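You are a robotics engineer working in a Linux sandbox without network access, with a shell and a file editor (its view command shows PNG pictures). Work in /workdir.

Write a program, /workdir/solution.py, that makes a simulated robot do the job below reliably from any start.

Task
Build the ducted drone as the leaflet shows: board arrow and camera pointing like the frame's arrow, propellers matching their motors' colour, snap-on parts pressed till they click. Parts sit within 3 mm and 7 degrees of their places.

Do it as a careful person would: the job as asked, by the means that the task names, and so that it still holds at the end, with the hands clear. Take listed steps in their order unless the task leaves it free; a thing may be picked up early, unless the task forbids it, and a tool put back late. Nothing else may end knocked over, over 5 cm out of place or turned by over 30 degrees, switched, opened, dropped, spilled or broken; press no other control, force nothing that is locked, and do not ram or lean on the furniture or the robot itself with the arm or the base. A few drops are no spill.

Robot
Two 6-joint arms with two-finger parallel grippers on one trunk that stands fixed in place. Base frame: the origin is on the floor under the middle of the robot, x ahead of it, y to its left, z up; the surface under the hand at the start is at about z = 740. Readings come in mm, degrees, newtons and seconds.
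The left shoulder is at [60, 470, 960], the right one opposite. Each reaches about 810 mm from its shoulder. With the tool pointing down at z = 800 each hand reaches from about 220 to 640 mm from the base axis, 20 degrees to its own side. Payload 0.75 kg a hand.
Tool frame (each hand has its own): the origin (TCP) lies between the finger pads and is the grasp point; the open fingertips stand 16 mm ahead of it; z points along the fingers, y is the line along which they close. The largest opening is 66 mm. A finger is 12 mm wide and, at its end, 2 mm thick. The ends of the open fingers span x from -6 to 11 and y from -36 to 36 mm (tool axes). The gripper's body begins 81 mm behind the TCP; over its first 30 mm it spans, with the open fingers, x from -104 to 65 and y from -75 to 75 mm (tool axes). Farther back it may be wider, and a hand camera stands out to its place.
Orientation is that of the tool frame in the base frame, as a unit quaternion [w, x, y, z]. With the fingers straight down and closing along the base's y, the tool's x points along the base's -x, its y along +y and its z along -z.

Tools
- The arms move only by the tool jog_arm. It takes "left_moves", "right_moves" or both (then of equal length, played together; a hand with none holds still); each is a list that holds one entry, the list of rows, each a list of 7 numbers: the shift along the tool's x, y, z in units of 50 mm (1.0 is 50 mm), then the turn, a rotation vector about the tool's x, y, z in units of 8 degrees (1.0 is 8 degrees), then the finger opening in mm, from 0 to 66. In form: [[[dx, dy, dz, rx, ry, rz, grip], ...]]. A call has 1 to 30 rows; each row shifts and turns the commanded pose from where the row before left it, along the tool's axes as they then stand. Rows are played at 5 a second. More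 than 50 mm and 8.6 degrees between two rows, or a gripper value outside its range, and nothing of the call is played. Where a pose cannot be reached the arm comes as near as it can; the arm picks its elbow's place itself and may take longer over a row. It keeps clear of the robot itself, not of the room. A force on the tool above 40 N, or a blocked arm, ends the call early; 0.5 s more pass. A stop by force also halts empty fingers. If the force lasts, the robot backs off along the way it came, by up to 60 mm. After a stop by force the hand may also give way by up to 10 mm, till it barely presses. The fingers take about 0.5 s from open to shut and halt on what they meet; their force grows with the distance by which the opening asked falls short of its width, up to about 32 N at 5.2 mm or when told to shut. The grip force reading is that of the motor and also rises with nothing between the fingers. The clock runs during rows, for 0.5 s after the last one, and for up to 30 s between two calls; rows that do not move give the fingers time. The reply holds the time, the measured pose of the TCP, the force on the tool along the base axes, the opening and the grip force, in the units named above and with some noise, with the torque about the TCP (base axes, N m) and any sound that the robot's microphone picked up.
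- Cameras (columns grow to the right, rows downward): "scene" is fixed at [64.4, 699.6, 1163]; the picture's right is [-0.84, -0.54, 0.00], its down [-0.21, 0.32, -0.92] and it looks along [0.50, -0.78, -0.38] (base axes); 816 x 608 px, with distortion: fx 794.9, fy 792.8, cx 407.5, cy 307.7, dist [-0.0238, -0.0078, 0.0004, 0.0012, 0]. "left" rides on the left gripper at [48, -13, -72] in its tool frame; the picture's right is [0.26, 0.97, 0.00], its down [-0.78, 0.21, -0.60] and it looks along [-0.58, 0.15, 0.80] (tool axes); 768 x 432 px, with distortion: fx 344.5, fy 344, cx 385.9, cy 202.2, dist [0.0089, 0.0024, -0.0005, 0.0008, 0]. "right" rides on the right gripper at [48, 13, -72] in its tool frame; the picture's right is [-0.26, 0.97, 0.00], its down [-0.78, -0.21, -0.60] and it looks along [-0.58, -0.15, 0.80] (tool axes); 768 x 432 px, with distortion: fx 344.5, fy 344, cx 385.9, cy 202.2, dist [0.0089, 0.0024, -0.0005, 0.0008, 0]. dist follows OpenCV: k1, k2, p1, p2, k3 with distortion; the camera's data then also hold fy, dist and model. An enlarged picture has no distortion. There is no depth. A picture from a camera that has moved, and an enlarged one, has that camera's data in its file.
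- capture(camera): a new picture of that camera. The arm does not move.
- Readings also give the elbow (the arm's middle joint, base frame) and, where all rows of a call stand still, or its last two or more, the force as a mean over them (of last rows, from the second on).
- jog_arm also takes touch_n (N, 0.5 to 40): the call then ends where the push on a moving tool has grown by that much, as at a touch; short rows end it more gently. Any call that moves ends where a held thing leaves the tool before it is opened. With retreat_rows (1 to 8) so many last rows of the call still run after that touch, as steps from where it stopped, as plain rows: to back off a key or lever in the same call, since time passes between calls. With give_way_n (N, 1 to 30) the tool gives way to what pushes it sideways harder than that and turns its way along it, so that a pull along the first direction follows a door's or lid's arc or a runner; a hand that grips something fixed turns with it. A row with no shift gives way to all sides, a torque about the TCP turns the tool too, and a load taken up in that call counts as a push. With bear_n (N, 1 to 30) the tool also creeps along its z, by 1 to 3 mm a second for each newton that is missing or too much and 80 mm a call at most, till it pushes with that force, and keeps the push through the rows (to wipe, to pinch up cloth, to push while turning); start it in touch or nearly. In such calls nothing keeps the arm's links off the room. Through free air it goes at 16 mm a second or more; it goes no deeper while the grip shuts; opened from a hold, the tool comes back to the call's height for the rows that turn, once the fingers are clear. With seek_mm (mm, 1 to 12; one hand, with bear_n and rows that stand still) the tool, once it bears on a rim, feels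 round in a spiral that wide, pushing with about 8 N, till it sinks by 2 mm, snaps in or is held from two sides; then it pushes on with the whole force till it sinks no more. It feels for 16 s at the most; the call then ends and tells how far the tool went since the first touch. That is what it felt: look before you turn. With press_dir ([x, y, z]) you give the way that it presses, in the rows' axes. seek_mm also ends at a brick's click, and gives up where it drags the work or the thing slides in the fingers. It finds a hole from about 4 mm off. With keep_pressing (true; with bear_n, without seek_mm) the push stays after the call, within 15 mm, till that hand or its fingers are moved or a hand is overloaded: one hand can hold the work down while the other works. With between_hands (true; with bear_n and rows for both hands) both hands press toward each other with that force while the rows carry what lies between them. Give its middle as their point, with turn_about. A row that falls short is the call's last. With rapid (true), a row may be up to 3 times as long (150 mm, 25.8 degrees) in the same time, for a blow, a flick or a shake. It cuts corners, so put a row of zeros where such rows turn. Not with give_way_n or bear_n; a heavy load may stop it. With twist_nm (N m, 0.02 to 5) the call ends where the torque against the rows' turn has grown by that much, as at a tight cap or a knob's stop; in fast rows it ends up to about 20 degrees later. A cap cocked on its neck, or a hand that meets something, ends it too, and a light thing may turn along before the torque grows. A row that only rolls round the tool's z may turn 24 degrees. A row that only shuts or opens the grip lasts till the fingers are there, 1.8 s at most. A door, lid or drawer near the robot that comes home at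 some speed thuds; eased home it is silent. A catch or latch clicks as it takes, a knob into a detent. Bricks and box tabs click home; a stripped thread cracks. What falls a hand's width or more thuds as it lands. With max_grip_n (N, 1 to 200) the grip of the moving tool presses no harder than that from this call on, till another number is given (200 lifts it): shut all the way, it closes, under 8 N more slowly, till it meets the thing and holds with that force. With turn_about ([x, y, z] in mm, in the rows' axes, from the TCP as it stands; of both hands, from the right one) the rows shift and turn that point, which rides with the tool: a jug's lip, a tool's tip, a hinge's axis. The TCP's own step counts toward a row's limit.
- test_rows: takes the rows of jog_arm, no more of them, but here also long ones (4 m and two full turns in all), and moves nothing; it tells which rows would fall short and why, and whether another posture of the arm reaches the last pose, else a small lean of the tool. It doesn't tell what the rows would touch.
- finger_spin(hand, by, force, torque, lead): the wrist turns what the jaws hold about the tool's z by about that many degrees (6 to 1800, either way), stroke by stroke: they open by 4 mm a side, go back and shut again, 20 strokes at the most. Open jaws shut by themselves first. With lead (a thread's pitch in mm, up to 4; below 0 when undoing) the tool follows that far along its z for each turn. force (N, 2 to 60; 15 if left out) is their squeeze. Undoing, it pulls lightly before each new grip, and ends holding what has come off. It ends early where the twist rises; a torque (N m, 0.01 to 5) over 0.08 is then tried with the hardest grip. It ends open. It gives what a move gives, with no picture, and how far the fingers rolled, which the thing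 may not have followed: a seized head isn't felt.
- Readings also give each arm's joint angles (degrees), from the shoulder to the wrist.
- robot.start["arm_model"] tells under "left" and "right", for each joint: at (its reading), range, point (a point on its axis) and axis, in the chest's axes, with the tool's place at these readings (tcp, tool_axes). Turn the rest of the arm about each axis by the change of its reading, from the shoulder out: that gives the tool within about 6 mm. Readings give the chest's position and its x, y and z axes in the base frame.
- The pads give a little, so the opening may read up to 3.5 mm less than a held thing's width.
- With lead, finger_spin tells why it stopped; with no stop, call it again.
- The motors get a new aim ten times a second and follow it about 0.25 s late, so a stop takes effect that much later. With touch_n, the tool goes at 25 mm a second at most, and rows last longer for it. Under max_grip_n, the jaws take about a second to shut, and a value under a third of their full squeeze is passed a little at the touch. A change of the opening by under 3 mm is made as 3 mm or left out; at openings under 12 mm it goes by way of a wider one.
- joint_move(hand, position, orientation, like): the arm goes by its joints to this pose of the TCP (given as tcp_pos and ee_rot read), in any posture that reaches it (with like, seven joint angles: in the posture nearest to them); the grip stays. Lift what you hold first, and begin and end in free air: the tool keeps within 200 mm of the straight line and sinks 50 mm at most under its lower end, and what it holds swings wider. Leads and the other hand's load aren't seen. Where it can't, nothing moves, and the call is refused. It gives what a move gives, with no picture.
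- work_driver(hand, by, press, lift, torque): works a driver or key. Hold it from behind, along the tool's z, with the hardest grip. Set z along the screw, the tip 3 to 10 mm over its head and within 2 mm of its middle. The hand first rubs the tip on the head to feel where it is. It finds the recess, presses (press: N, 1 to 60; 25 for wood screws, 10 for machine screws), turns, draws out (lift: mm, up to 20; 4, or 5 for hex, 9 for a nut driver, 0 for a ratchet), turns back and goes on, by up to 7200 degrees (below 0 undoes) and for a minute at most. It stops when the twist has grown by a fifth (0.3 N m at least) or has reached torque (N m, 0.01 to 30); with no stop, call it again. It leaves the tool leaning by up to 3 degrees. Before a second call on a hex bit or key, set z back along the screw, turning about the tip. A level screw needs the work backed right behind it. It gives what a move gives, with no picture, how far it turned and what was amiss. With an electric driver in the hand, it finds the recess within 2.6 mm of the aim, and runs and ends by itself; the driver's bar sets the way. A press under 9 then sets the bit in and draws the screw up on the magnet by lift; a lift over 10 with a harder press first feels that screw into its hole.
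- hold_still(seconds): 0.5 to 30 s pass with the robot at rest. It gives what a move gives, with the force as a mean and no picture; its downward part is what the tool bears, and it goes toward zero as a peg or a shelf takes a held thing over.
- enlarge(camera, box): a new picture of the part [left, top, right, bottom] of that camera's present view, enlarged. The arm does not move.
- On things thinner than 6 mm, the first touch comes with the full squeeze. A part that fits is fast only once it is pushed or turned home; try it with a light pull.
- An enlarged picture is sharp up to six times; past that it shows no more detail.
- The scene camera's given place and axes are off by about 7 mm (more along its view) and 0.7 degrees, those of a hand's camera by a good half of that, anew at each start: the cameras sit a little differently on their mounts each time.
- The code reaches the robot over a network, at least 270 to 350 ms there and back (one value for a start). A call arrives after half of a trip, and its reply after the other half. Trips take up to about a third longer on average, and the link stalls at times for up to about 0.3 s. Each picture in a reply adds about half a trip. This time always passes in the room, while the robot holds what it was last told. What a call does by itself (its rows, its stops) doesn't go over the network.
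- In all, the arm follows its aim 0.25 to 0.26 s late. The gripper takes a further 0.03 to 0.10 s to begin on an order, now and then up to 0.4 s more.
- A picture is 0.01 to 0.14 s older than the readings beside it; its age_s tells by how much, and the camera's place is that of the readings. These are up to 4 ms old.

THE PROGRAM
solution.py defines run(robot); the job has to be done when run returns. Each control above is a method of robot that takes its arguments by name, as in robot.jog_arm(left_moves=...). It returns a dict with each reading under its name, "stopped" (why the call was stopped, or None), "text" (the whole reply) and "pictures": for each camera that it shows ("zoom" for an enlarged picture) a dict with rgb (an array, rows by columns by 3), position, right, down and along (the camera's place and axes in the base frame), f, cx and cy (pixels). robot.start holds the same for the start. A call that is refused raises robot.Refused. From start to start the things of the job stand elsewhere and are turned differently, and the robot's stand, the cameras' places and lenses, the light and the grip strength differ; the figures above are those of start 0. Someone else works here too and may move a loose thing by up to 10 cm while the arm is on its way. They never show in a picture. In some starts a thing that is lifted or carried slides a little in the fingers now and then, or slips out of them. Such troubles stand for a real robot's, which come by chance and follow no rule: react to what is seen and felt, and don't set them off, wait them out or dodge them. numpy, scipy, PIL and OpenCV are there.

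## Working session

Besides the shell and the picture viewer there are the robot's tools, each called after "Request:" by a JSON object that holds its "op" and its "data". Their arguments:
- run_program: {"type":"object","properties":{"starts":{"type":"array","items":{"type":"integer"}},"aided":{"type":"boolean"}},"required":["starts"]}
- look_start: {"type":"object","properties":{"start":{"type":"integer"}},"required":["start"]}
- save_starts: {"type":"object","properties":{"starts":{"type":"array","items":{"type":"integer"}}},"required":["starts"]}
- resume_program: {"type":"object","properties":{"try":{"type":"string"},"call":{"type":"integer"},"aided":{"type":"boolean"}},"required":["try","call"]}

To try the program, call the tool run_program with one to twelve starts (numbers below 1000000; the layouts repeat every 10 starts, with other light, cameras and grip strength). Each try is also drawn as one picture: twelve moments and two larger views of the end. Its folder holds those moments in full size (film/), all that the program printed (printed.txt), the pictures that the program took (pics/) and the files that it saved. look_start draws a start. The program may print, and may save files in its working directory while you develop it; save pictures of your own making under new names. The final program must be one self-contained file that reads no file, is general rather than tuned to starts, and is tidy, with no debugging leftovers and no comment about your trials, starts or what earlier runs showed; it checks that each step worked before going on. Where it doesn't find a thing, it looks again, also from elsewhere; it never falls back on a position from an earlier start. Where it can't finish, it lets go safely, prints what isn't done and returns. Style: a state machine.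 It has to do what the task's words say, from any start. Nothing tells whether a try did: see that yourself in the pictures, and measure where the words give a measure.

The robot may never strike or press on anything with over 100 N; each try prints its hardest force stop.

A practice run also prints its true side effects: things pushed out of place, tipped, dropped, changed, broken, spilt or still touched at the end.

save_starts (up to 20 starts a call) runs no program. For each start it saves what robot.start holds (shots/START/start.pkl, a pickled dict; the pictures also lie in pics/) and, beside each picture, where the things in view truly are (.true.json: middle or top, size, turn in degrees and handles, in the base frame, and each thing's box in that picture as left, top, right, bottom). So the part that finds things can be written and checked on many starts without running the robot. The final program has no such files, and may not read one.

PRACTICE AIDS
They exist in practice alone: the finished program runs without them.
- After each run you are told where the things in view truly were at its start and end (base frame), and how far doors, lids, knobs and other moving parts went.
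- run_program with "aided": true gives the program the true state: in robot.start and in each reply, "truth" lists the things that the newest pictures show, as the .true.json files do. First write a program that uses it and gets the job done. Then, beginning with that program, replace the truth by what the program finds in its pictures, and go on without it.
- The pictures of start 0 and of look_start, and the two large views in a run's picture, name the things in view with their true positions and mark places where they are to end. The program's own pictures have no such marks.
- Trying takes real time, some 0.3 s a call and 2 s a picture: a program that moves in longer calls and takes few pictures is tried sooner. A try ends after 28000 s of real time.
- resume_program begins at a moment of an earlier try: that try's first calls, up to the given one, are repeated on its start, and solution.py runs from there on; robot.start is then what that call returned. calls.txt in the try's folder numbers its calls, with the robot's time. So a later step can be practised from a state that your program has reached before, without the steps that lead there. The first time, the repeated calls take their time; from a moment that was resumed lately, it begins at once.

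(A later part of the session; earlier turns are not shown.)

Request:
{"op": "run_program", "data": {"starts": [0,1,3,4]}}

```text
start 0: the program ran to its end; ended at 1764 s after 1236 calls; force stops 1, the hardest at 40 N; side effects: none; picture: runs/016_start0/film.png
truly, at the start (base frame, mm): ducted drone frame middle [528.0, -92.0, 756.0], turned -90.0 degrees; flight board middle [426.0, -342.0, 746.0], turned -57.0 degrees; propeller duct middle [377.0, 72.0, 753.0], turned -97.0 degrees; propeller duct middle [385.0, -189.0, 753.0], turned -73.0 degrees; propeller duct middle [618.0, -285.0, 753.0], turned -90.0 degrees; propeller duct middle [545.0, 60.0, 753.0], turned -61.0 degrees; push-on propeller middle [428.0, 254.0, 748.0], turned -90.0 degrees; push-on propeller middle [579.0, 239.0, 748.0], turned -93.0 degrees; push-on propeller middle [636.0, 209.0, 748.0], turned -112.0 degrees; push-on propeller middle [521.0, 200.0, 748.0], turned -127.0 degrees; camera canopy middle [683.0, -406.0, 754.0], turned -90.0 degrees; clip-in battery middle [515.0, -414.0, 749.0], turned -4.0 degrees; video antenna middle [708.0, 199.0, 762.0], turned -86.0 degrees; thumb nut middle [450.0, 337.0, 746.0], turned -90.0 degrees; thumb nut middle [508.0, 337.0, 746.0], turned -90.0 degrees; spacer middle [450.0, 387.0, 752.0], turned -90.0 degrees
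truly, at the end (base frame, mm): ducted drone frame middle [417.0, -180.0, 756.0], turned -52.0 degrees; propeller duct middle [495.0, -191.0, 760.0], turned -141.0 degrees; propeller duct middle [410.0, -259.0, 760.0], turned -51.0 degrees; propeller duct middle [338.0, -168.0, 760.0], turned -52.0 degrees; propeller duct middle [423.0, -101.0, 760.0], turned -141.0 degrees; push-on propeller middle [338.0, -168.0, 772.0], turned 128.0 degrees; push-on propeller middle [423.0, -101.0, 773.0], turned 128.0 degrees; push-on propeller middle [495.0, -191.0, 772.0], turned 128.0 degrees; push-on propeller middle [410.0, -259.0, 772.0], turned 129.0 degrees; camera canopy middle [416.0, -180.0, 762.0], turned -52.0 degrees; clip-in battery middle [433.0, -187.0, 785.0], turned 128.0 degrees; video antenna middle [708.0, 199.0, 762.0], turned -86.0 degrees; spacer middle [450.0, 387.0, 752.0], turned -90.0 degrees; thumb nut middle [450.0, 337.0, 746.0], turned -90.0 degrees; spacer middle [508.0, 387.0, 752.0], turned -90.0 degrees; top plate middle [480.0, 475.0, 748.0], turned -95.0 degrees
Trouble: the battery is not in the hand
Trouble: not found: battery
Trouble: not found: battery

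start 1: the program ran to its end; ended at 137 s after 103 calls; force stops 0; side effects: none; picture: runs/016_start1/film.png
truly, at the start (base frame, mm): ducted drone frame middle [569.0, -67.0, 756.0], turned -87.0 degrees; flight board middle [467.0, -438.0, 746.0], turned -65.0 degrees; propeller duct middle [441.0, 78.0, 753.0], turned -105.0 degrees; propeller duct middle [453.0, -256.0, 753.0], turned -80.0 degrees; propeller duct middle [599.0, -266.0, 753.0], turned -89.0 degrees; propeller duct middle [566.0, 97.0, 753.0], turned -68.0 degrees; push-on propeller middle [455.0, 263.0, 748.0], turned -86.0 degrees; push-on propeller middle [580.0, 255.0, 748.0], turned -115.0 degrees; push-on propeller middle [660.0, 179.0, 748.0], turned -108.0 degrees; push-on propeller middle [421.0, 207.0, 748.0], turned -87.0 degrees; camera canopy middle [583.0, -395.0, 754.0], turned -110.0 degrees; clip-in battery middle [502.0, -362.0, 749.0], turned 16.0 degrees; video antenna middle [722.0, 244.0, 762.0], turned -120.0 degrees; thumb nut middle [450.0, 337.0, 746.0], turned -90.0 degrees; spacer middle [450.0, 387.0, 752.0], turned -90.0 degrees; thumb nut middle [508.0, 337.0, 746.0], turned -90.0 degrees
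truly, at the end (base frame, mm): ducted drone frame middle [569.0, -67.0, 756.0], turned -87.0 degrees; flight board middle [467.0, -438.0, 746.0], turned -65.0 degrees; propeller duct middle [441.0, 78.0, 753.0], turned -105.0 degrees; propeller duct middle [408.0, -360.0, 753.0], turned -92.0 degrees; propeller duct middle [599.0, -266.0, 753.0], turned -89.0 degrees; propeller duct middle [566.0, 97.0, 753.0], turned -68.0 degrees; push-on propeller middle [455.0, 263.0, 748.0], turned -86.0 degrees; push-on propeller middle [580.0, 255.0, 748.0], turned -115.0 degrees; push-on propeller middle [660.0, 179.0, 748.0], turned -108.0 degrees; push-on propeller middle [421.0, 207.0, 748.0], turned -87.0 degrees; camera canopy middle [583.0, -395.0, 754.0], turned -110.0 degrees; clip-in battery middle [502.0, -362.0, 749.0], turned 16.0 degrees; video antenna middle [722.0, 244.0, 762.0], turned -120.0 degrees; spacer middle [450.0, 387.0, 752.0], turned -90.0 degrees; thumb nut middle [450.0, 337.0, 746.0], turned -90.0 degrees; spacer middle [508.0, 387.0, 752.0], turned -90.0 degrees
Trouble: no grip was found
Trouble: no grip was found
Trouble: no grip was found

start 3: the program ran to its end; ended at 126 s after 91 calls; force stops 0; side effects: none; picture: runs/016_start3/film.png
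truly, at the start (base frame, mm): ducted drone frame middle [566.0, -56.0, 756.0], turned -108.0 degrees; flight board middle [449.0, -356.0, 746.0], turned -84.0 degrees; propeller duct middle [393.0, 67.0, 753.0], turned -92.0 degrees; propeller duct middle [394.0, -173.0, 753.0], turned -57.0 degrees; propeller duct middle [592.0, -249.0, 753.0], turned -116.0 degrees; propeller duct middle [630.0, 99.0, 753.0], turned -86.0 degrees; push-on propeller middle [452.0, 166.0, 748.0], turned -107.0 degrees; push-on propeller middle [579.0, 246.0, 748.0], turned -106.0 degrees; push-on propeller middle [644.0, 218.0, 748.0], turned -102.0 degrees; push-on propeller middle [530.0, 141.0, 748.0], turned -76.0 degrees; camera canopy middle [614.0, -356.0, 754.0], turned -102.0 degrees; clip-in battery middle [527.0, -423.0, 749.0], turned -10.0 degrees; video antenna middle [712.0, 208.0, 762.0], turned -76.0 degrees; thumb nut middle [450.0, 337.0, 746.0], turned -90.0 degrees; thumb nut middle [508.0, 337.0, 746.0], turned -90.0 degrees; spacer middle [450.0, 387.0, 752.0], turned -90.0 degrees
truly, at the end (base frame, mm): ducted drone frame middle [566.0, -56.0, 756.0], turned -108.0 degrees; flight board middle [449.0, -356.0, 746.0], turned -84.0 degrees; propeller duct middle [393.0, 67.0, 753.0], turned -92.0 degrees; propeller duct middle [362.0, -347.0, 753.0], turned -77.0 degrees; propeller duct middle [592.0, -249.0, 753.0], turned -116.0 degrees; propeller duct middle [630.0, 99.0, 753.0], turned -86.0 degrees; push-on propeller middle [452.0, 166.0, 748.0], turned -107.0 degrees; push-on propeller middle [579.0, 246.0, 748.0], turned -106.0 degrees; push-on propeller middle [644.0, 218.0, 748.0], turned -102.0 degrees; push-on propeller middle [530.0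, 141.0, 748.0], turned -76.0 degrees; camera canopy middle [614.0, -356.0, 754.0], turned -102.0 degrees; clip-in battery middle [527.0, -423.0, 749.0], turned -10.0 degrees; video antenna middle [712.0, 208.0, 762.0], turned -76.0 degrees; spacer middle [450.0, 387.0, 752.0], turned -90.0 degrees; thumb nut middle [450.0, 337.0, 746.0], turned -90.0 degrees; top plate middle [480.0, 475.0, 748.0], turned -95.0 degrees
Trouble: no grip was found
Trouble: no grip was found
Trouble: no grip was found

start 4: the program ran to its end; ended at 254 s after 184 calls; force stops 0; side effects: none; picture: runs/016_start4/film.png
truly, at the start (base frame, mm): ducted drone frame middle [531.0, -91.0, 756.0], turned -72.0 degrees; propeller duct middle [477.0, 100.0, 753.0], turned -82.0 degrees; propeller duct middle [462.0, -289.0, 753.0], turned -76.0 degrees; propeller duct middle [652.0, -268.0, 753.0], turned -99.0 degrees; propeller duct middle [649.0, 67.0, 753.0], turned -80.0 degrees; push-on propeller middle [353.0, 142.0, 748.0], turned -113.0 degrees; push-on propeller middle [456.0, 228.0, 748.0], turned -74.0 degrees; push-on propeller middle [649.0, 202.0, 748.0], turned -79.0 degrees; push-on propeller middle [553.0, 250.0, 748.0], turned -71.0 degrees; camera canopy middle [632.0, -401.0, 754.0], turned -84.0 degrees; clip-in battery middle [520.0, -418.0, 749.0], turned 7.0 degrees; video antenna middle [553.0, 145.0, 762.0], turned -69.0 degrees; thumb nut middle [450.0, 337.0, 746.0], turned -90.0 degrees; thumb nut middle [508.0, 337.0, 746.0], turned -90.0 degrees; spacer middle [450.0, 387.0, 752.0], turned -90.0 degrees; spacer middle [508.0, 387.0, 752.0], turned -90.0 degrees
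truly, at the end (base frame, mm): ducted drone frame middle [364.0, -187.0, 756.0], turned -44.0 degrees; flight board middle [364.0, -187.0, 759.0], turned -45.0 degrees; propeller duct middle [477.0, 100.0, 753.0], turned -82.0 degrees; propeller duct middle [462.0, -289.0, 753.0], turned -76.0 degrees; propeller duct middle [652.0, -268.0, 753.0], turned -99.0 degrees; propeller duct middle [649.0, 67.0, 753.0], turned -80.0 degrees; push-on propeller middle [353.0, 142.0, 748.0], turned -113.0 degrees; push-on propeller middle [456.0, 228.0, 748.0], turned -74.0 degrees; push-on propeller middle [649.0, 202.0, 748.0], turned -79.0 degrees; push-on propeller middle [553.0, 250.0, 748.0], turned -71.0 degrees; camera canopy middle [632.0, -401.0, 754.0], turned -84.0 degrees; clip-in battery middle [520.0, -418.0, 749.0], turned 7.0 degrees; video antenna middle [553.0, 145.0, 762.0], turned -69.0 degrees; spacer middle [450.0, 387.0, 752.0], turned -90.0 degrees; thumb nut middle [450.0, 337.0, 746.0], turned -90.0 degrees; top plate middle [480.0, 475.0, 748.0], turned -95.0 degrees
Trouble: the front of the canopy was not recognised
Trouble: the front of the canopy was not recognised
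Trouble: the front of the canopy was not recognised
```

```bash
cd /workdir && ls && wc -l src/*.py dev/*.py && ls runs | tail -20
```

```text
dev
lay.py
mont.py
pics
runs
shots
solution.py
src
start0
    91 src/a_geometry.py
    76 src/b_shape.py
   149 src/c_models.py
   244 src/d_vision.py
    47 src/e_belief.py
   147 src/f_arm.py
   125 src/g_parts.py
    84 src/h_hand.py
   190 src/i_bench.py
   131 src/j_plan.py
   362 src/k_job.py
    17 dev/an1.py
     9 dev/an2.py
    34 dev/an3.py
    20 dev/an4.py
     7 dev/build.py
    30 dev/det0.py
    15 dev/exp_common.py
    25 dev/fing0.py
    27 dev/fr.py
    20 dev/fr2.py
    13 dev/fr3.py
     9 dev/fr4.py
     5 dev/fr5.py
     7 dev/fr6.py
    48 dev/init0.py
    15 dev/items.py
    24 dev/jt.py
    18 dev/jt2.py
    19 dev/jt3.py
    56 dev/kin0.py
    20 dev/lay2.py
    27 dev/lib.py
     9 dev/m.py
   139 dev/models_v0.py
    10 dev/mv.py
    11 dev/pk2m.py
    39 dev/tints.py
    20 dev/tints2.py
    66 dev/tune.py
    82 dev/tune2.py
    31 dev/x_cal.py
    31 dev/x_fric.py
    34 dev/x_fric2.py
    23 dev/x_fric3.py
   108 dev/x_log.py
  2714 total
009_start1
009_start2
010_start0
010_start1
011_start0
011_start1
012_start0
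012_start1
013_start0
013_start1
014_start0
014_start1
014_start2
015_start0
015_start1
015_start2
016_start0
016_start1
016_start3
016_start4
```

```bash
cd /workdir && cat src/a_geometry.py src/b_shape.py src/c_models.py
```

```text
import copy
import itertools

import cv2
import numpy as np
from scipy.spatial.transform import Rotation

# ---------------------------------------------------------------- geometry
# Poses are 4x4 matrices, lengths are mm, and angles are radians unless a name says otherwise.

TABLE = 740.0
UP = np.array([0.0, 0.0, 1.0])
DEG = np.pi / 180


def turn(vector):
    return cv2.Rodrigues(np.asarray(vector, float))[0]


def turn_vector(matrix):
    return Rotation.from_matrix(matrix).as_rotvec()


def pose(position=(0, 0, 0), rotation=None):
    T = np.eye(4)
    T[:3, 3] = position
    if rotation is not None:
        T[:3, :3] = rotation
    return T


def level(x, y, z, yaw=0.0):
    return pose((x, y, z), turn(UP * yaw))


def inverse(T):
    return pose(-T[:3, :3].T @ T[:3, 3], T[:3, :3].T)


def carry(T, points):
    return np.asarray(points, float) @ T[:3, :3].T + T[:3, 3]


def shifted(T, shift):
    return pose(T[:3, 3] + shift, T[:3, :3])


def nudged(T, step):
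    """T moved by step[:3] and turned about its own origin by step[3:], both in the outer axes."""
    return pose(T[:3, 3] + step[:3], turn(step[3:]) @ T[:3, :3])


def gap(goal, T):
    """The step that nudges T onto goal."""
    return np.r_[goal[:3, 3] - T[:3, 3], turn_vector(goal[:3, :3] @ T[:3, :3].T)]


def blend(A, B, share):
    return nudged(A, gap(B, A) * share)


def yaw_of(T):
    return np.arctan2(T[1, 0] - T[0, 1], T[0, 0] + T[1, 1])


def lean_of(T):
    return np.arccos(np.clip(T[2, 2], -1, 1))


def wrap(angle, period=2 * np.pi):
    return (angle + period / 2) % period - period / 2


def norm(vector):
    return np.linalg.norm(vector, axis=-1)


def unit(vector):
    return vector / np.maximum(norm(vector), 1e-12)[..., None]


def skew(v):
    return np.array([[0, -v[2], v[1]], [v[2], 0, -v[0]], [-v[1], v[0], 0]])


def aligning(a, b):
    """The smallest rotation that takes the unit vector a to b."""
    axis = np.cross(a, b)
    return turn(unit(axis) * np.arctan2(norm(axis), a @ b))


# ---------------------------------------------------------------- shapes

PAINTS = ["ground", "black", "white", "orange", "green", "yellow", "red", "blue", "gold", "steel", "label"]


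class Shape:
    """A painted polygon model, kept as triangles (what hides what) and edges (what is fitted)."""

    def __init__(self):
        self.points, self.faces = [], []

    def loft(self, rings, paint, caps=(True, True)):
        """Skin over anticlockwise rings that follow each other upward."""
        first, n = len(self.points), len(rings[0])
        self.points.extend(np.concatenate(rings))
        index = first + np.arange(len(rings) * n).reshape(-1, n)
        for low, high in zip(index, index[1:]):
            for i in range(n):
                self.faces.append(([low[i - 1], low[i], high[i], high[i - 1]], paint))
        if caps[0]:
            self.faces.append((list(index[0, ::-1]), paint))
        if caps[1]:
            self.faces.append((list(index[-1]), paint))

    def lathe(self, profile, paint, at=(0, 0), sides=20, caps=(True, True)):
        a = np.arange(sides) * 2 * np.pi / sides
        grow = 1 + (np.pi / sides) ** 2 / 3
        self.loft([np.c_[at[0] + grow * r * np.cos(a), at[1] + grow * r * np.sin(a), np.full(sides, z)]
                   for r, z in profile], paint, caps)

    def slab(self, sections, paint, T=np.eye(4)):
        """Skin over rectangles given as (x0, x1, y0, y1, z)."""
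        self.loft([carry(T, [(x0, y0, z), (x1, y0, z), (x1, y1, z), (x0, y1, z)])
                   for x0, x1, y0, y1, z in sections], paint)

    def box(self, x, y, z, paint, T=np.eye(4), bevel=0.0):
        sections = [(*x, *y, z[0]), (*x, *y, z[1] - bevel)]
        if bevel:
            sections.append((x[0] + bevel, x[1] - bevel, y[0] + bevel, y[1] - bevel, z[1]))
        self.slab(sections, paint, T)

    def patch(self, corners, paint, T=np.eye(4)):
        self.loft([carry(T, corners)], paint, (False, True))

    def arrow(self, tail, neck, tip, shaft, head, z):
        self.patch([(tail, -shaft, z), (neck, -shaft, z), (neck, shaft, z), (tail, shaft, z)], "white")
        self.patch([(neck, -head, z), (tip, 0, z), (neck, head, z)], "white")

    def done(self):
        self.points = np.array(self.points)
        triangles, normals, paints, sides = [], [], [], {}
        for face, paint in self.faces:
            corners = self.points[face]
            normal = unit(np.cross(corners, np.roll(corners, -1, 0)).sum(0))
            for i in range(1, len(face) - 1):
                triangles.append((face[0], face[i], face[i + 1]))
                normals.append(normal)
                paints.append(PAINTS.index(paint))
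            for a, b in zip(face, face[1:] + face[:1]):
                sides.setdefault((min(a, b), max(a, b)), []).append(normal)
        self.triangles, self.normals, self.paints = np.array(triangles), np.array(normals), np.array(paints)
        self.edges = np.array(list(sides))
        self.edge_normals = np.array([(n[0], n[-1]) for n in sides.values()])
        border = np.array([len(n) == 1 for n in sides.values()])
        self.sharp = border | ((self.edge_normals[:, 0] * self.edge_normals[:, 1]).sum(1) < np.cos(40 * DEG))
        return self

    def cloud(self, spacing):
        """Points all over the surface and along the sharp edges."""
        random = np.random.default_rng(0)
        a, b, c = self.points[self.triangles].transpose(1, 0, 2)
        area = norm(np.cross(b - a, c - a)) / 2
        which = random.choice(len(area), int(area.sum() / spacing ** 2), p=area / area.sum())
        u, v, w = random.dirichlet((1, 1, 1), len(which)).T[..., None]
        lines = [np.linspace(p, q, int(norm(q - p) / spacing) + 2)[:-1] for p, q in self.points[self.edges[self.sharp]]]
        return np.concatenate([u * a[which] + v * b[which] + w * c[which], *lines])
# Every part has its origin under its middle, x along the drone's arrow and z up.
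MOTORS = [((54, 58), "green"), ((54, -58), "orange"), ((-54, 58), "orange"), ((-54, -58), "green")]
FLIP = level(0, 0, 0, np.pi)


def frame_shape():
    s = Shape()
    under, deck, plate, pin = 0.32, 3.68, 9.24, 12.94
    for (x, y), colour in MOTORS:
        flange, boss, base, bell, shaft = 13.78, 10.16, 8.54, 8.58, 1.98
        z_flange, z_boss, z_bell, z_top = 4.13, 11.82, 14.20, 20.71
        s.lathe([(flange, 0), (flange, z_flange)], "black", (x, y))
        s.lathe([(boss, z_flange), (boss, 10.80), (8.51, z_boss)], "black", (x, y), caps=(False, True))
        s.lathe([(base, z_boss), (base, z_bell)], "black", (x, y), caps=(False, False))
        s.lathe([(bell, z_bell), (bell, z_top - 0.5), (bell - 0.5, z_top)], colour, (x, y), 24)
        s.lathe([(shaft, z_top), (shaft, 27.20), (0.86, 28.71)], "steel", (x, y), 12)
        half, r = 4.31, 1.01
        s.box((20, 70), (-half, half), (under, deck), "black", level(0, 0, 0, np.arctan2(y, x)), 0.4)
        s.lathe([(r, plate), (r, 14.68), (0.82, 15.91)], "steel", (np.sign(x) * pin, np.sign(y) * pin), 12)
    low, high, nose, tail, r = 23.80, 18.87, 8.74, 7.75, 2.54
    s.box((-low, low), (-low, low), (under, deck), "black", bevel=0.4)
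    s.box((-high, high), (-high, high), (deck, plate), "black", bevel=0.6)
    s.box((20, 47.42), (-nose, nose), (under, deck), "black", bevel=0.4)
    s.box((-57.61, -20), (-tail, tail), (under, deck), "black", bevel=0.4)
    s.arrow(29.71, 36.89, 46.08, 2.82, 7.46, deck + 0.05)
    s.lathe([(r, deck), (r, 10.95), (0.22, 13.41)], "gold", (-49.00, 0), 12)
    return s.done()


def board_shape():
    s = Shape()
    half, corner, thick, hole, block, top = 17.00, 1.30, 1.76, 12.750, 8.25, 12.43
    outline = [carry(level(0, 0, 0, k * np.pi / 2), [(half, half - corner, 0), (half - corner, half, 0)])
               for k in range(4)]
    s.loft([np.concatenate(outline) + z * UP for z in (0, thick)], "blue")
    for x in (-hole, hole):
        for y in (-hole, hole):
            s.lathe([(3.10, thick + 0.05), (1.88, thick + 0.05)], "gold", (x, y), 16, (False, False))
    length = 9.42
    s.box((-length, length), (-block, block), (thick, top), "blue", bevel=0.3)
    s.arrow(-6.79, -0.80, 6.96, 2.34, 6.19, top + 0.05)
    s.box((-15.48, -11.36), (-4, 4), (thick, 5.80), "steel", bevel=0.5)
    return s.done()


def canopy_shape():
    s = Shape()
    half, length, roof, floor, top = 21.5, 21.34, 23.89, 23.82, 28.74
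    s.box((-length, length), (-half, half), (0, roof), "yellow", bevel=0.5)
    end, width = 32.17, 12.51
    s.box((-end, end), (-width, width), (22.19, floor), "yellow")
    rail, inner, outer, lip = 26.03, 9.90, 12.45, 11.23
    stop, stop_inner, stop_outer, stop_lip = 8.98, 28.73, 32.07, 30.72
    for T in (np.eye(4), FLIP):
        s.slab([(-rail, rail, inner, outer, floor), (-rail, rail, lip, outer, top)], "yellow", T)
        s.slab([(stop_inner, stop_outer, -stop, stop, floor), (stop_lip, stop_outer, -stop, stop, top)], "yellow", T)
    body, lens, axis = 7.68, 5.30, 12.66
    s.box((length, 26.78), (-body, body), (axis - body, axis + body), "black")
    a = np.arange(16) * np.pi / 8
    s.loft([np.c_[np.full(16, x), lens * np.cos(a), axis + lens * np.sin(a)] for x in (27, 33.00)], "black")
    return s.done()


def duct_shape():
    s = Shape()
    outer, inner, lip, foot, top = 42.63, 40.89, 43.76, 0, 25.81
    wall = [(outer, foot), (outer, top - 3), (lip, top - 0.7), (lip - 0.3, top - 0.1), (lip - 0.9, top),
            (lip - 1.6, top - 0.5), (inner + 0.3, top - 2), (inner, top - 5), (inner, foot), (outer, foot)]
    s.lathe(wall, "white", sides=48, caps=(False, False))
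    hub, bore, high = 13.53, 10.25, 6.64
    s.lathe([(bore, 0), (hub, 0), (hub, high), (bore, high), (bore, 0)], "white", sides=24, caps=(False, False))
    half, low, up = 2.35, 0, 3.03
    for k in range(4):
        s.box((12, 41), (-half, half), (low, up), "white", level(0, 0, 0, (k + 0.5) * np.pi / 2))
    return s.done()


def propeller_shape(colour):
    s = Shape()
    hub, shoulder, dome = 6.37, 11.41, 4.65
    arc = np.linspace(0, 1.84, 6)
    s.lathe([(hub, 0), *zip(hub * np.cos(arc), shoulder + dome * np.sin(arc))], colour, sides=24)
    hand = -1 if colour == "green" else 1
    # distance from the axis, then the upper and the lower edge of the blade as (sideways, height)
    sections = [(5.5, 2.73, 5.94, -2.62, 2.29),
                (12.0, 4.91, 6.96, -4.74, 1.36),
                (18.0, 5.75, 6.97, -5.55, 1.34),
                (24.0, 6.11, 6.69, -5.84, 1.66),
                (30.0, 5.78, 6.17, -5.49, 2.23),
                (34.0, 4.78, 5.60, -4.42, 2.76),
                (38.0, 2.99, 4.97, -2.60, 3.57)]
    for T in (np.eye(4), FLIP):
        rings = []
        for r, xa, za, xb, zb in sections:
            ring = [(hand * xa, r, za), (0, r, (za + zb) / 2 + 0.5), (hand * xb, r, zb), (0, r, (za + zb) / 2 - 0.3)]
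            rings.append(carry(T, ring[::-hand]))
        s.loft(rings, colour)
    return s.done()


def battery_shape():
    s = Shape()
    length, half, top = 29.0, 8.92, 18.23
    s.box((-length, length), (-half, half), (0, top), "black", bevel=0.5)
    near, far, wide = 23.25, 27.50, 6.53
    start, band, end, low, high = -25.40, -20.15, 25.90, 3.24, 15.14
    for T in (np.eye(4), FLIP):
        z, y = top + 0.05, -half - 0.05
        s.patch([(near, -wide, z), (far, -wide, z), (far, wide, z), (near, wide, z)], "red", T)
        for a, b, paint in ((start, band, "red"), (band, end, "label")):
            s.patch([(a, y, low), (b, y, low), (b, y, high), (a, y, high)], paint, T)
    return s.done()


def antenna_shape():
    s = Shape()
    foot, stem, cap = 6.99, 2.96, 8.0
    s.lathe([(foot, 0), (foot, 11.95), (stem, 15.08), (stem, 30)], "black", sides=24)
    s.lathe([(5.10, 30.10), (cap, 32.89), (cap, 43.11), (5.71, 45.54)], "red", sides=24)
    return s.done()


def finger_shape(side):
    """The tapered end of one finger in the tool's axes, with its pad at y = 0."""
    s = Shape()
    # z, then the two edges along x, the pad side and the back
    sections = [(-30, -17.78, 17.71, 4.44, 21.85), (16, -1.42, 8.72, 0.00, 1.23)]
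    rings = [[(x0, side * pad, z), (x1, side * pad, z), (x1, side * back, z), (x0, side * back, z)][::side]
             for z, x0, x1, pad, back in sections]
    s.loft(np.array(rings), "black", (False, True))
    return s.done()


def knuckle_shape(side):
    """The rest of that finger. It is drawn a little too large, since it only serves to hide things."""
    s = Shape()
    sections = [(-62, -26, 26, 4, 30), (-54, -27, 31, 3.5, 30), (-43, -24, 31, 3.5, 28), (-29, -18, 18.5, 3.7, 22.5)]
    s.slab([(x0, x1, *sorted((side * pad, side * back)), z) for z, x0, x1, pad, back in sections], "black")
    return s.done()


def gripper_shape():
    """The bulk behind the fingers: their carriages, the body, the camera and the bracket."""
    s = Shape()
    s.box((-22, 22), (-62, 62), (-81, -62), "black")
    s.box((-30, 35), (-75, 75), (-111, -81), "black")
    s.box((44, 72), (-28, 28), (-90, -64), "black")
    s.box((-104, -25), (-25, 25), (-135, -96), "black")
    return s.done()
```

```bash
cd /workdir && cat src/d_vision.py src/e_belief.py
```

```text
# ---------------------------------------------------------------- fitting shapes to pictures

# For each paint where it faces up: log red/green and log blue/green after white balance, and the spreads of both.
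# Then its log brightness on a wall, and how much brighter it is where it faces up.
TINTS = np.array([
    [-0.20, 0.18, 0.18, 0.15, -0.25, 0.0],
    [-0.04, 0.06, 0.10, 0.10, -1.1, 0.35],
    [0.0, 0.01, 0.06, 0.06, -0.1, 0.3],
    [0.60, -0.60, 0.18, 0.33, -0.55, 0.35],
    [-0.57, -0.83, 0.20, 0.31, -0.6, 0.3],
    [0.22, -1.0, 0.10, 0.38, -0.45, 0.4],
    [1.10, 0.08, 0.26, 0.14, -0.7, 0.5],
    [-0.48, 0.52, 0.33, 0.26, -0.95, 0.3],
    [0.18, -0.55, 0.16, 0.33, -0.9, 0.7],
    [-0.02, 0.04, 0.11, 0.11, -0.5, 0.55],
    [0.0, 0.04, 0.08, 0.08, -0.1, 0.0],
])
BOUNCE = (-0.11, 0.12)  # walls take on this much of the mat's blue, give or take half of it
GROUND = 0
TRUSTED = 150  # the points of an outline err together, so more than these add no certainty
SIDE = 2.5  # how far beside an edge its two colours are read, in pixels


def tint(rgb):
    """Log red/green, log blue/green and log brightness."""
    log = np.log(np.maximum(rgb, 0) + 10.0)
    return np.stack([log[..., 0] - log[..., 1], log[..., 2] - log[..., 1], np.log(rgb.mean(-1) + 10.0)], -1)


def sample(image, pixels):
    pixels = pixels.astype(np.float32)
    return cv2.remap(image, pixels[..., 0], pixels[..., 1], cv2.INTER_LINEAR, borderMode=cv2.BORDER_REPLICATE)


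def balance(rgb):
    """The gains that make the brighter, nearly colourless parts of a picture grey."""
    pixels = rgb[::3, ::3].reshape(-1, 3).astype(float)
    colour = tint(pixels[(pixels.max(1) < 250) & (pixels.min(1) > 70)])[:, :2]
    grey = np.zeros(2)
    for width in (0.12, 0.1, 0.08, 0.06, 0.05):
        weight = np.exp(-(norm(colour - grey) / width) ** 2)
        grey = weight @ colour / (weight.sum() + 3)
    return np.exp([-grey[0], 0, -grey[1]])


class View:
    """An undistorted picture with the pose that the robot reports for its camera."""

    def __init__(self, picture, gains=(1, 1, 1)):
        self.rgb = cv2.GaussianBlur(picture["rgb"].astype(np.float32), (0, 0), 0.6) * np.float32(gains)
        self.height, self.width = self.rgb.shape[:2]
        self.f, self.centre = picture["f"], np.array([picture["cx"], picture["cy"]])
        u, _, v = np.linalg.svd(np.c_[picture["right"], picture["down"], picture["along"]])
        self.read = pose(picture["position"], u @ v)

    def project(self, points):
        return points[..., :2] / np.maximum(points[..., 2:], 1.0) * self.f + self.centre

    def ray(self, pixels):
        flat = (np.asarray(pixels, float) - self.centre) / self.f
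        return np.concatenate([flat, np.ones_like(flat[..., :1])], -1)

    def contains(self, pixels, margin=0):
        return ((pixels > margin) & (pixels < np.array([self.width, self.height]) - 1 - margin)).all(-1)

    def reduced(self, factor):
        """A smaller and softer copy."""
        small = copy.copy(self)
        small.rgb = cv2.resize(self.rgb, None, fx=factor, fy=factor, interpolation=cv2.INTER_AREA)
        small.rgb = cv2.GaussianBlur(small.rgb, (0, 0), 0.8)
        small.height, small.width = small.rgb.shape[:2]
        small.f, small.centre = self.f * factor, (self.centre + 0.5) * factor - 0.5
        return small


def cast(view, bodies, pixels):
    """What the rays through these pixels meet first: its depth, body number, paint and normal."""
    corners, normals, paints, owners = [], [], [], []
    for number, (shape, T) in enumerate(bodies):
        tri, normal = carry(T, shape.points)[shape.triangles], shape.normals @ T[:3, :3].T
        keep = ((tri[:, 0] * normal).sum(1) < 0) & (tri[..., 2].min(1) > 1)
        corners.append(tri[keep])
        normals.append(normal[keep])
        paints.append(shape.paints[keep])
        owners.append(np.full(keep.sum(), number))
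    corners, normals, paints, owners = map(np.concatenate, (corners, normals, paints, owners))
    flat = view.project(corners)
    low, high = flat.min(1), flat.max(1)
    order = np.argsort(pixels[:, 0])
    first, last = np.searchsorted(pixels[order, 0], low[:, 0]), np.searchsorted(pixels[order, 0], high[:, 0])
    count = last - first
    t = np.repeat(np.arange(len(flat)), count)
    p = order[np.arange(count.sum()) - np.repeat(np.cumsum(count) - count - first, count)]
    keep = (pixels[p, 1] >= low[t, 1]) & (pixels[p, 1] <= high[t, 1])
    t, p = t[keep], p[keep]
    a = flat[t] - pixels[p, None]
    b = np.roll(a, -1, 1)
    area = np.roll(a[..., 0] * b[..., 1] - a[..., 1] * b[..., 0], -1, 1)
    keep = ((area <= 0).all(1) | (area >= 0).all(1)) & (np.abs(area.sum(1)) > 1e-9)
    t, p, area = t[keep], p[keep], area[keep]
    z = area.sum(1) / (area / corners[t, :, 2]).sum(1)
    depth, owner = np.full(len(pixels), 1e6), np.full(len(pixels), -1)
    paint, normal = np.full(len(pixels), GROUND), np.zeros((len(pixels), 3))
    far_first = np.argsort(-z)
    t, p = t[far_first], p[far_first]
    depth[p], owner[p], paint[p], normal[p] = z[far_first], owners[t], paints[t], normals[t]
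    return depth, owner, paint, normal


class Outline:
    """Points on the visible edges of some bodies, with the paint expected on either side of each."""

    def __init__(self, view, bodies, others, up, spacing):
        found = [self.candidates(view, shape, T, spacing) for shape, T in bodies]
        points, across, self.edge, self.share = (np.concatenate(part) for part in zip(*found))
        self.body = np.concatenate([np.full(len(f[0]), i) for i, f in enumerate(found)])
        pixels = view.project(points)
        probes = np.concatenate([pixels, pixels - SIDE * across, pixels + SIDE * across])
        depth, owner, paint, normal = (np.reshape(a, (3, len(points)) + a.shape[1:])
                                       for a in cast(view, bodies + others, probes))
        hidden = (depth[0] < points[:, 2] - 0.8) | ((owner[1:] >= len(bodies)) & (depth[1:] < points[:, 2])).any(0)
        rise = np.where(owner[1:] < 0, 1.0, np.maximum(normal[1:] @ up, 0))
        shade = TINTS[paint[1:], 4] + TINTS[paint[1:], 5] * rise
        distinct = (paint[1] != paint[2]) | (np.abs(rise[0] - rise[1]) > 0.55)
        keep = ~hidden & distinct
        self.points, self.across, self.pixels = points[keep], across[keep], pixels[keep]
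        self.paint, self.rise, self.step = paint[1:, keep], rise[:, keep], (shade[1] - shade[0])[keep]
        self.edge, self.share, self.body = self.edge[keep], self.share[keep], self.body[keep]

    @staticmethod
    def candidates(view, shape, T, spacing):
        ends = carry(T, shape.points)[shape.edges]
        front = np.einsum("ekj,ej->ek", shape.edge_normals @ T[:3, :3].T, ends.mean(1)) < 0
        wanted = (front[:, 0] != front[:, 1]) | (shape.sharp & front.any(1))
        index = np.flatnonzero(wanted & (ends[..., 2].min(1) > 5))
        flat = view.project(ends[index])
        along = flat[:, 1] - flat[:, 0]
        length = np.minimum(norm(along), 1500) + 1e-6
        total = np.cumsum(length)
        marks = np.arange(spacing / 2, length.sum(), spacing)
        which = np.minimum(np.searchsorted(total, marks), len(total) - 1)
        share = 1 - (total[which] - marks) / length[which]
        edge = index[which]
        points = ends[edge, 0] + share[:, None] * (ends[edge, 1] - ends[edge, 0])
        across = unit(along[which])[:, ::-1] * [1, -1]
        keep = view.contains(view.project(points), 4)
        return points[keep], across[keep], edge[keep], share[keep]

    def suits(self, left, right):
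        """From 0 to 1: how well the tints on the two sides of each point agree with the paints."""
        doubt = np.where((self.paint == GROUND).any(0), 0.6, np.where(self.paint[0] == self.paint[1], 0.2, 0.45))
        misfit = ((right[..., 2] - left[..., 2] - self.step[:, None]) / doubt[:, None]) ** 2
        for seen, paint, rise in zip((left, right), self.paint[..., None], self.rise[..., None]):
            for k in (0, 1):
                bounce = BOUNCE[k] * (1 - rise)
                misfit += ((seen[..., k] - TINTS[paint, k] - bounce) / (TINTS[paint, k + 2] + np.abs(bounce) / 2)) ** 2
        return 1 / (1 + (misfit / 9) ** 2)

    def search(self, view, reach):
        """Across each point: the offsets of the picture's edges, and how well each suits the paints."""
        side = int(2 * SIDE)
        offsets = np.arange(-2 * reach - side, 2 * reach + side + 1) / 2
        rgb = sample(view.rgb, self.pixels[:, None] + offsets[:, None] * self.across[:, None])
        slope = norm(rgb[:, 2:] - rgb[:, :-2])
        before, here, after = (slope[:, side - 1 + k:slope.shape[1] - side + 1 + k] for k in (-1, 0, 1))
        peak = (here > before) & (here >= after)
        place = offsets[side:-side] + 0.25 * np.where(peak, (before - after) / np.minimum(before + after - 2 * here, -1e-6), 0)
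        colour = tint(rgb)
        contrast = here / (rgb[:, side:-side].mean(-1) + 30)
        merit = peak * contrast ** 2 / (contrast ** 2 + 0.08 ** 2) * self.suits(colour[:, :-2 * side], colour[:, 2 * side:])
        best = np.argsort(-merit, 1)[:, :4]
        return np.take_along_axis(place, best, 1), np.take_along_axis(merit, best, 1)

    def jacobian(self, view, points):
        """How far each point moves across its edge for a step of the point itself."""
        z = points[:, 2:]
        return view.f / z * np.c_[self.across, -(self.across * points[:, :2] / z).sum(1)]


def matches(places, merits, moved, width):
    """Soft choice among each point's edges: the weight of the point and its remaining offset."""
    offset = places - moved[:, None]
    weight = merits / (1 + (offset / width) ** 2) ** 2
    weight /= weight.sum(1, keepdims=True) + 0.1
    return weight.sum(1), (weight * offset).sum(1) / (weight.sum(1) + 1e-9)


class Fit:
    """The pose of a rigid group of shapes in a camera's frame that best explains a picture.

    members are (shape, pose in the group), others are (shape, pose in the camera's frame) and only hide.
    The guess counts as a measurement with the given covariance.
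    """

    def __init__(self, view, members, guess, covariance, others, up, reaches=(20, 8, 4), start=None):
        self.pose = guess if start is None else start
        self.covariance, self.quality, self.count = covariance, 0.0, 0
        belief = np.linalg.inv(covariance)
        for reach in reaches:
            outline = Outline(view, [(shape, self.pose @ T) for shape, T in members], others, up,
                              3.0 if reach < 6 else 4.5)
            self.count = len(outline.points)
            if self.count < 12:
                self.quality = 0.0
                return
            places, merits = outline.search(view, reach)
            local = carry(inverse(self.pose), outline.points)
            for width in np.geomspace(reach / 1.5, max(reach / 6, 0.8), 8):
                points = carry(self.pose, local)
                moved = ((view.project(points) - outline.pixels) * outline.across).sum(1)
                weight, offset = matches(places, merits, moved, width)
                J = outline.jacobian(view, points)
                J = np.c_[J, np.cross(points - self.pose[:3, 3], J)]
                weight = weight / (1.5 * width) ** 2 * min(1, TRUSTED / self.count)
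                information = J.T @ (J * weight[:, None]) + belief
                pull = J.T @ (weight * offset) + belief @ gap(guess, self.pose)
                self.pose = nudged(self.pose, np.linalg.solve(information, pull))
            self.covariance = np.linalg.inv(information)
            self.hits = (merits * (np.abs(places - moved[:, None]) < 1.5)).max(1)
            self.outline, self.quality = outline, float(self.hits.mean())


def scan(view, members, guesses, others, up, span):
    """Slide each guess across the picture by up to span mm. Gives (score, number, pose), the best first."""
    depth = guesses[0][2, 3]
    view = view.reduced(min(1.0, 1.4 * depth / view.f))
    colour = tint(view.rgb)
    steps = np.arange(-int(span * view.f / depth / 2) - 1, int(span * view.f / depth / 2) + 2) * 2.0
    shifts = np.stack(np.meshgrid(steps, steps), -1).reshape(-1, 2)
    shifts = shifts[norm(shifts) <= steps[-1] + 1]
    results = []
    for number, guess in enumerate(guesses):
        outline = Outline(view, [(shape, guess @ T) for shape, T in members], others, up, 5.0)
        if len(outline.points) < 8:
            continue
        left, right = (sample(colour, (outline.pixels + side * outline.across)[:, None] + shifts)
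                       for side in (-0.8 * SIDE, 0.8 * SIDE))
        contrast = ((right - left) ** 2).sum(-1)
        score = (contrast / (contrast + 0.12 ** 2) * outline.suits(left, right)).sum(0) / (len(left) + 5)
        best = np.argmax(score * (1 - 0.15 * (norm(shifts) / steps[-1]) ** 2))
        middle = view.project(guess[:3, 3])
        swing = aligning(unit(view.ray(middle)), unit(view.ray(middle + shifts[best])))
        results.append((score[best], number, pose(swing @ guess[:3, 3], guess[:3, :3])))
    return sorted(results, key=lambda result: -result[0])
# ---------------------------------------------------------------- what is known, and how well

def spread(shift, angle):
    """The covariance of a step, from its standard deviations in mm and degrees (one or three of each)."""
    return np.diag(np.r_[np.ones(3) * shift, np.ones(3) * angle * DEG] ** 2)


class Belief:
    """A Kalman filter over named blocks of six numbers."""

    def __init__(self):
        self.slots, self.used = {}, {}
        self.mean, self.covariance = np.zeros(0), np.zeros((0, 0))

    def __getitem__(self, key):
        self.used[key] = self.slots[key]
        return self.mean[self.slots[key]]

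    def reset(self, key, covariance):
        if key not in self.slots:
            self.slots[key] = np.arange(6) + len(self.mean)
            self.mean, self.covariance = np.pad(self.mean, (0, 6)), np.pad(self.covariance, (0, 6))
        self.loosen(key, covariance, keep=0.0)

    def loosen(self, key, covariance, keep=1.0):
        slot = self.slots[key]
        self.mean[slot] *= keep
        self.covariance[slot] *= keep
        self.covariance[:, slot] *= keep
        self.covariance[np.ix_(slot, slot)] += covariance

    def predict(self, function):
        """The pose that a function of the blocks gives, its derivative and its covariance."""
        self.used = {}
        value, slope = function(), np.zeros((6, len(self.mean)))
        for i in np.concatenate(list(self.used.values())):
            self.mean[i] += 1e-4
            slope[:, i] = gap(function(), value) / 1e-4
            self.mean[i] -= 1e-4
        return value, slope, slope @ self.covariance @ slope.T

    def absorb(self, slope, step, before, after):
        """Take in that a predicted pose was found this step away, and its covariance before and after."""
        gain = self.covariance @ slope.T @ np.linalg.inv(before)
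        self.mean += gain @ step
        self.covariance -= gain @ (before - after) @ gain.T
        self.covariance = (self.covariance + self.covariance.T) / 2
```

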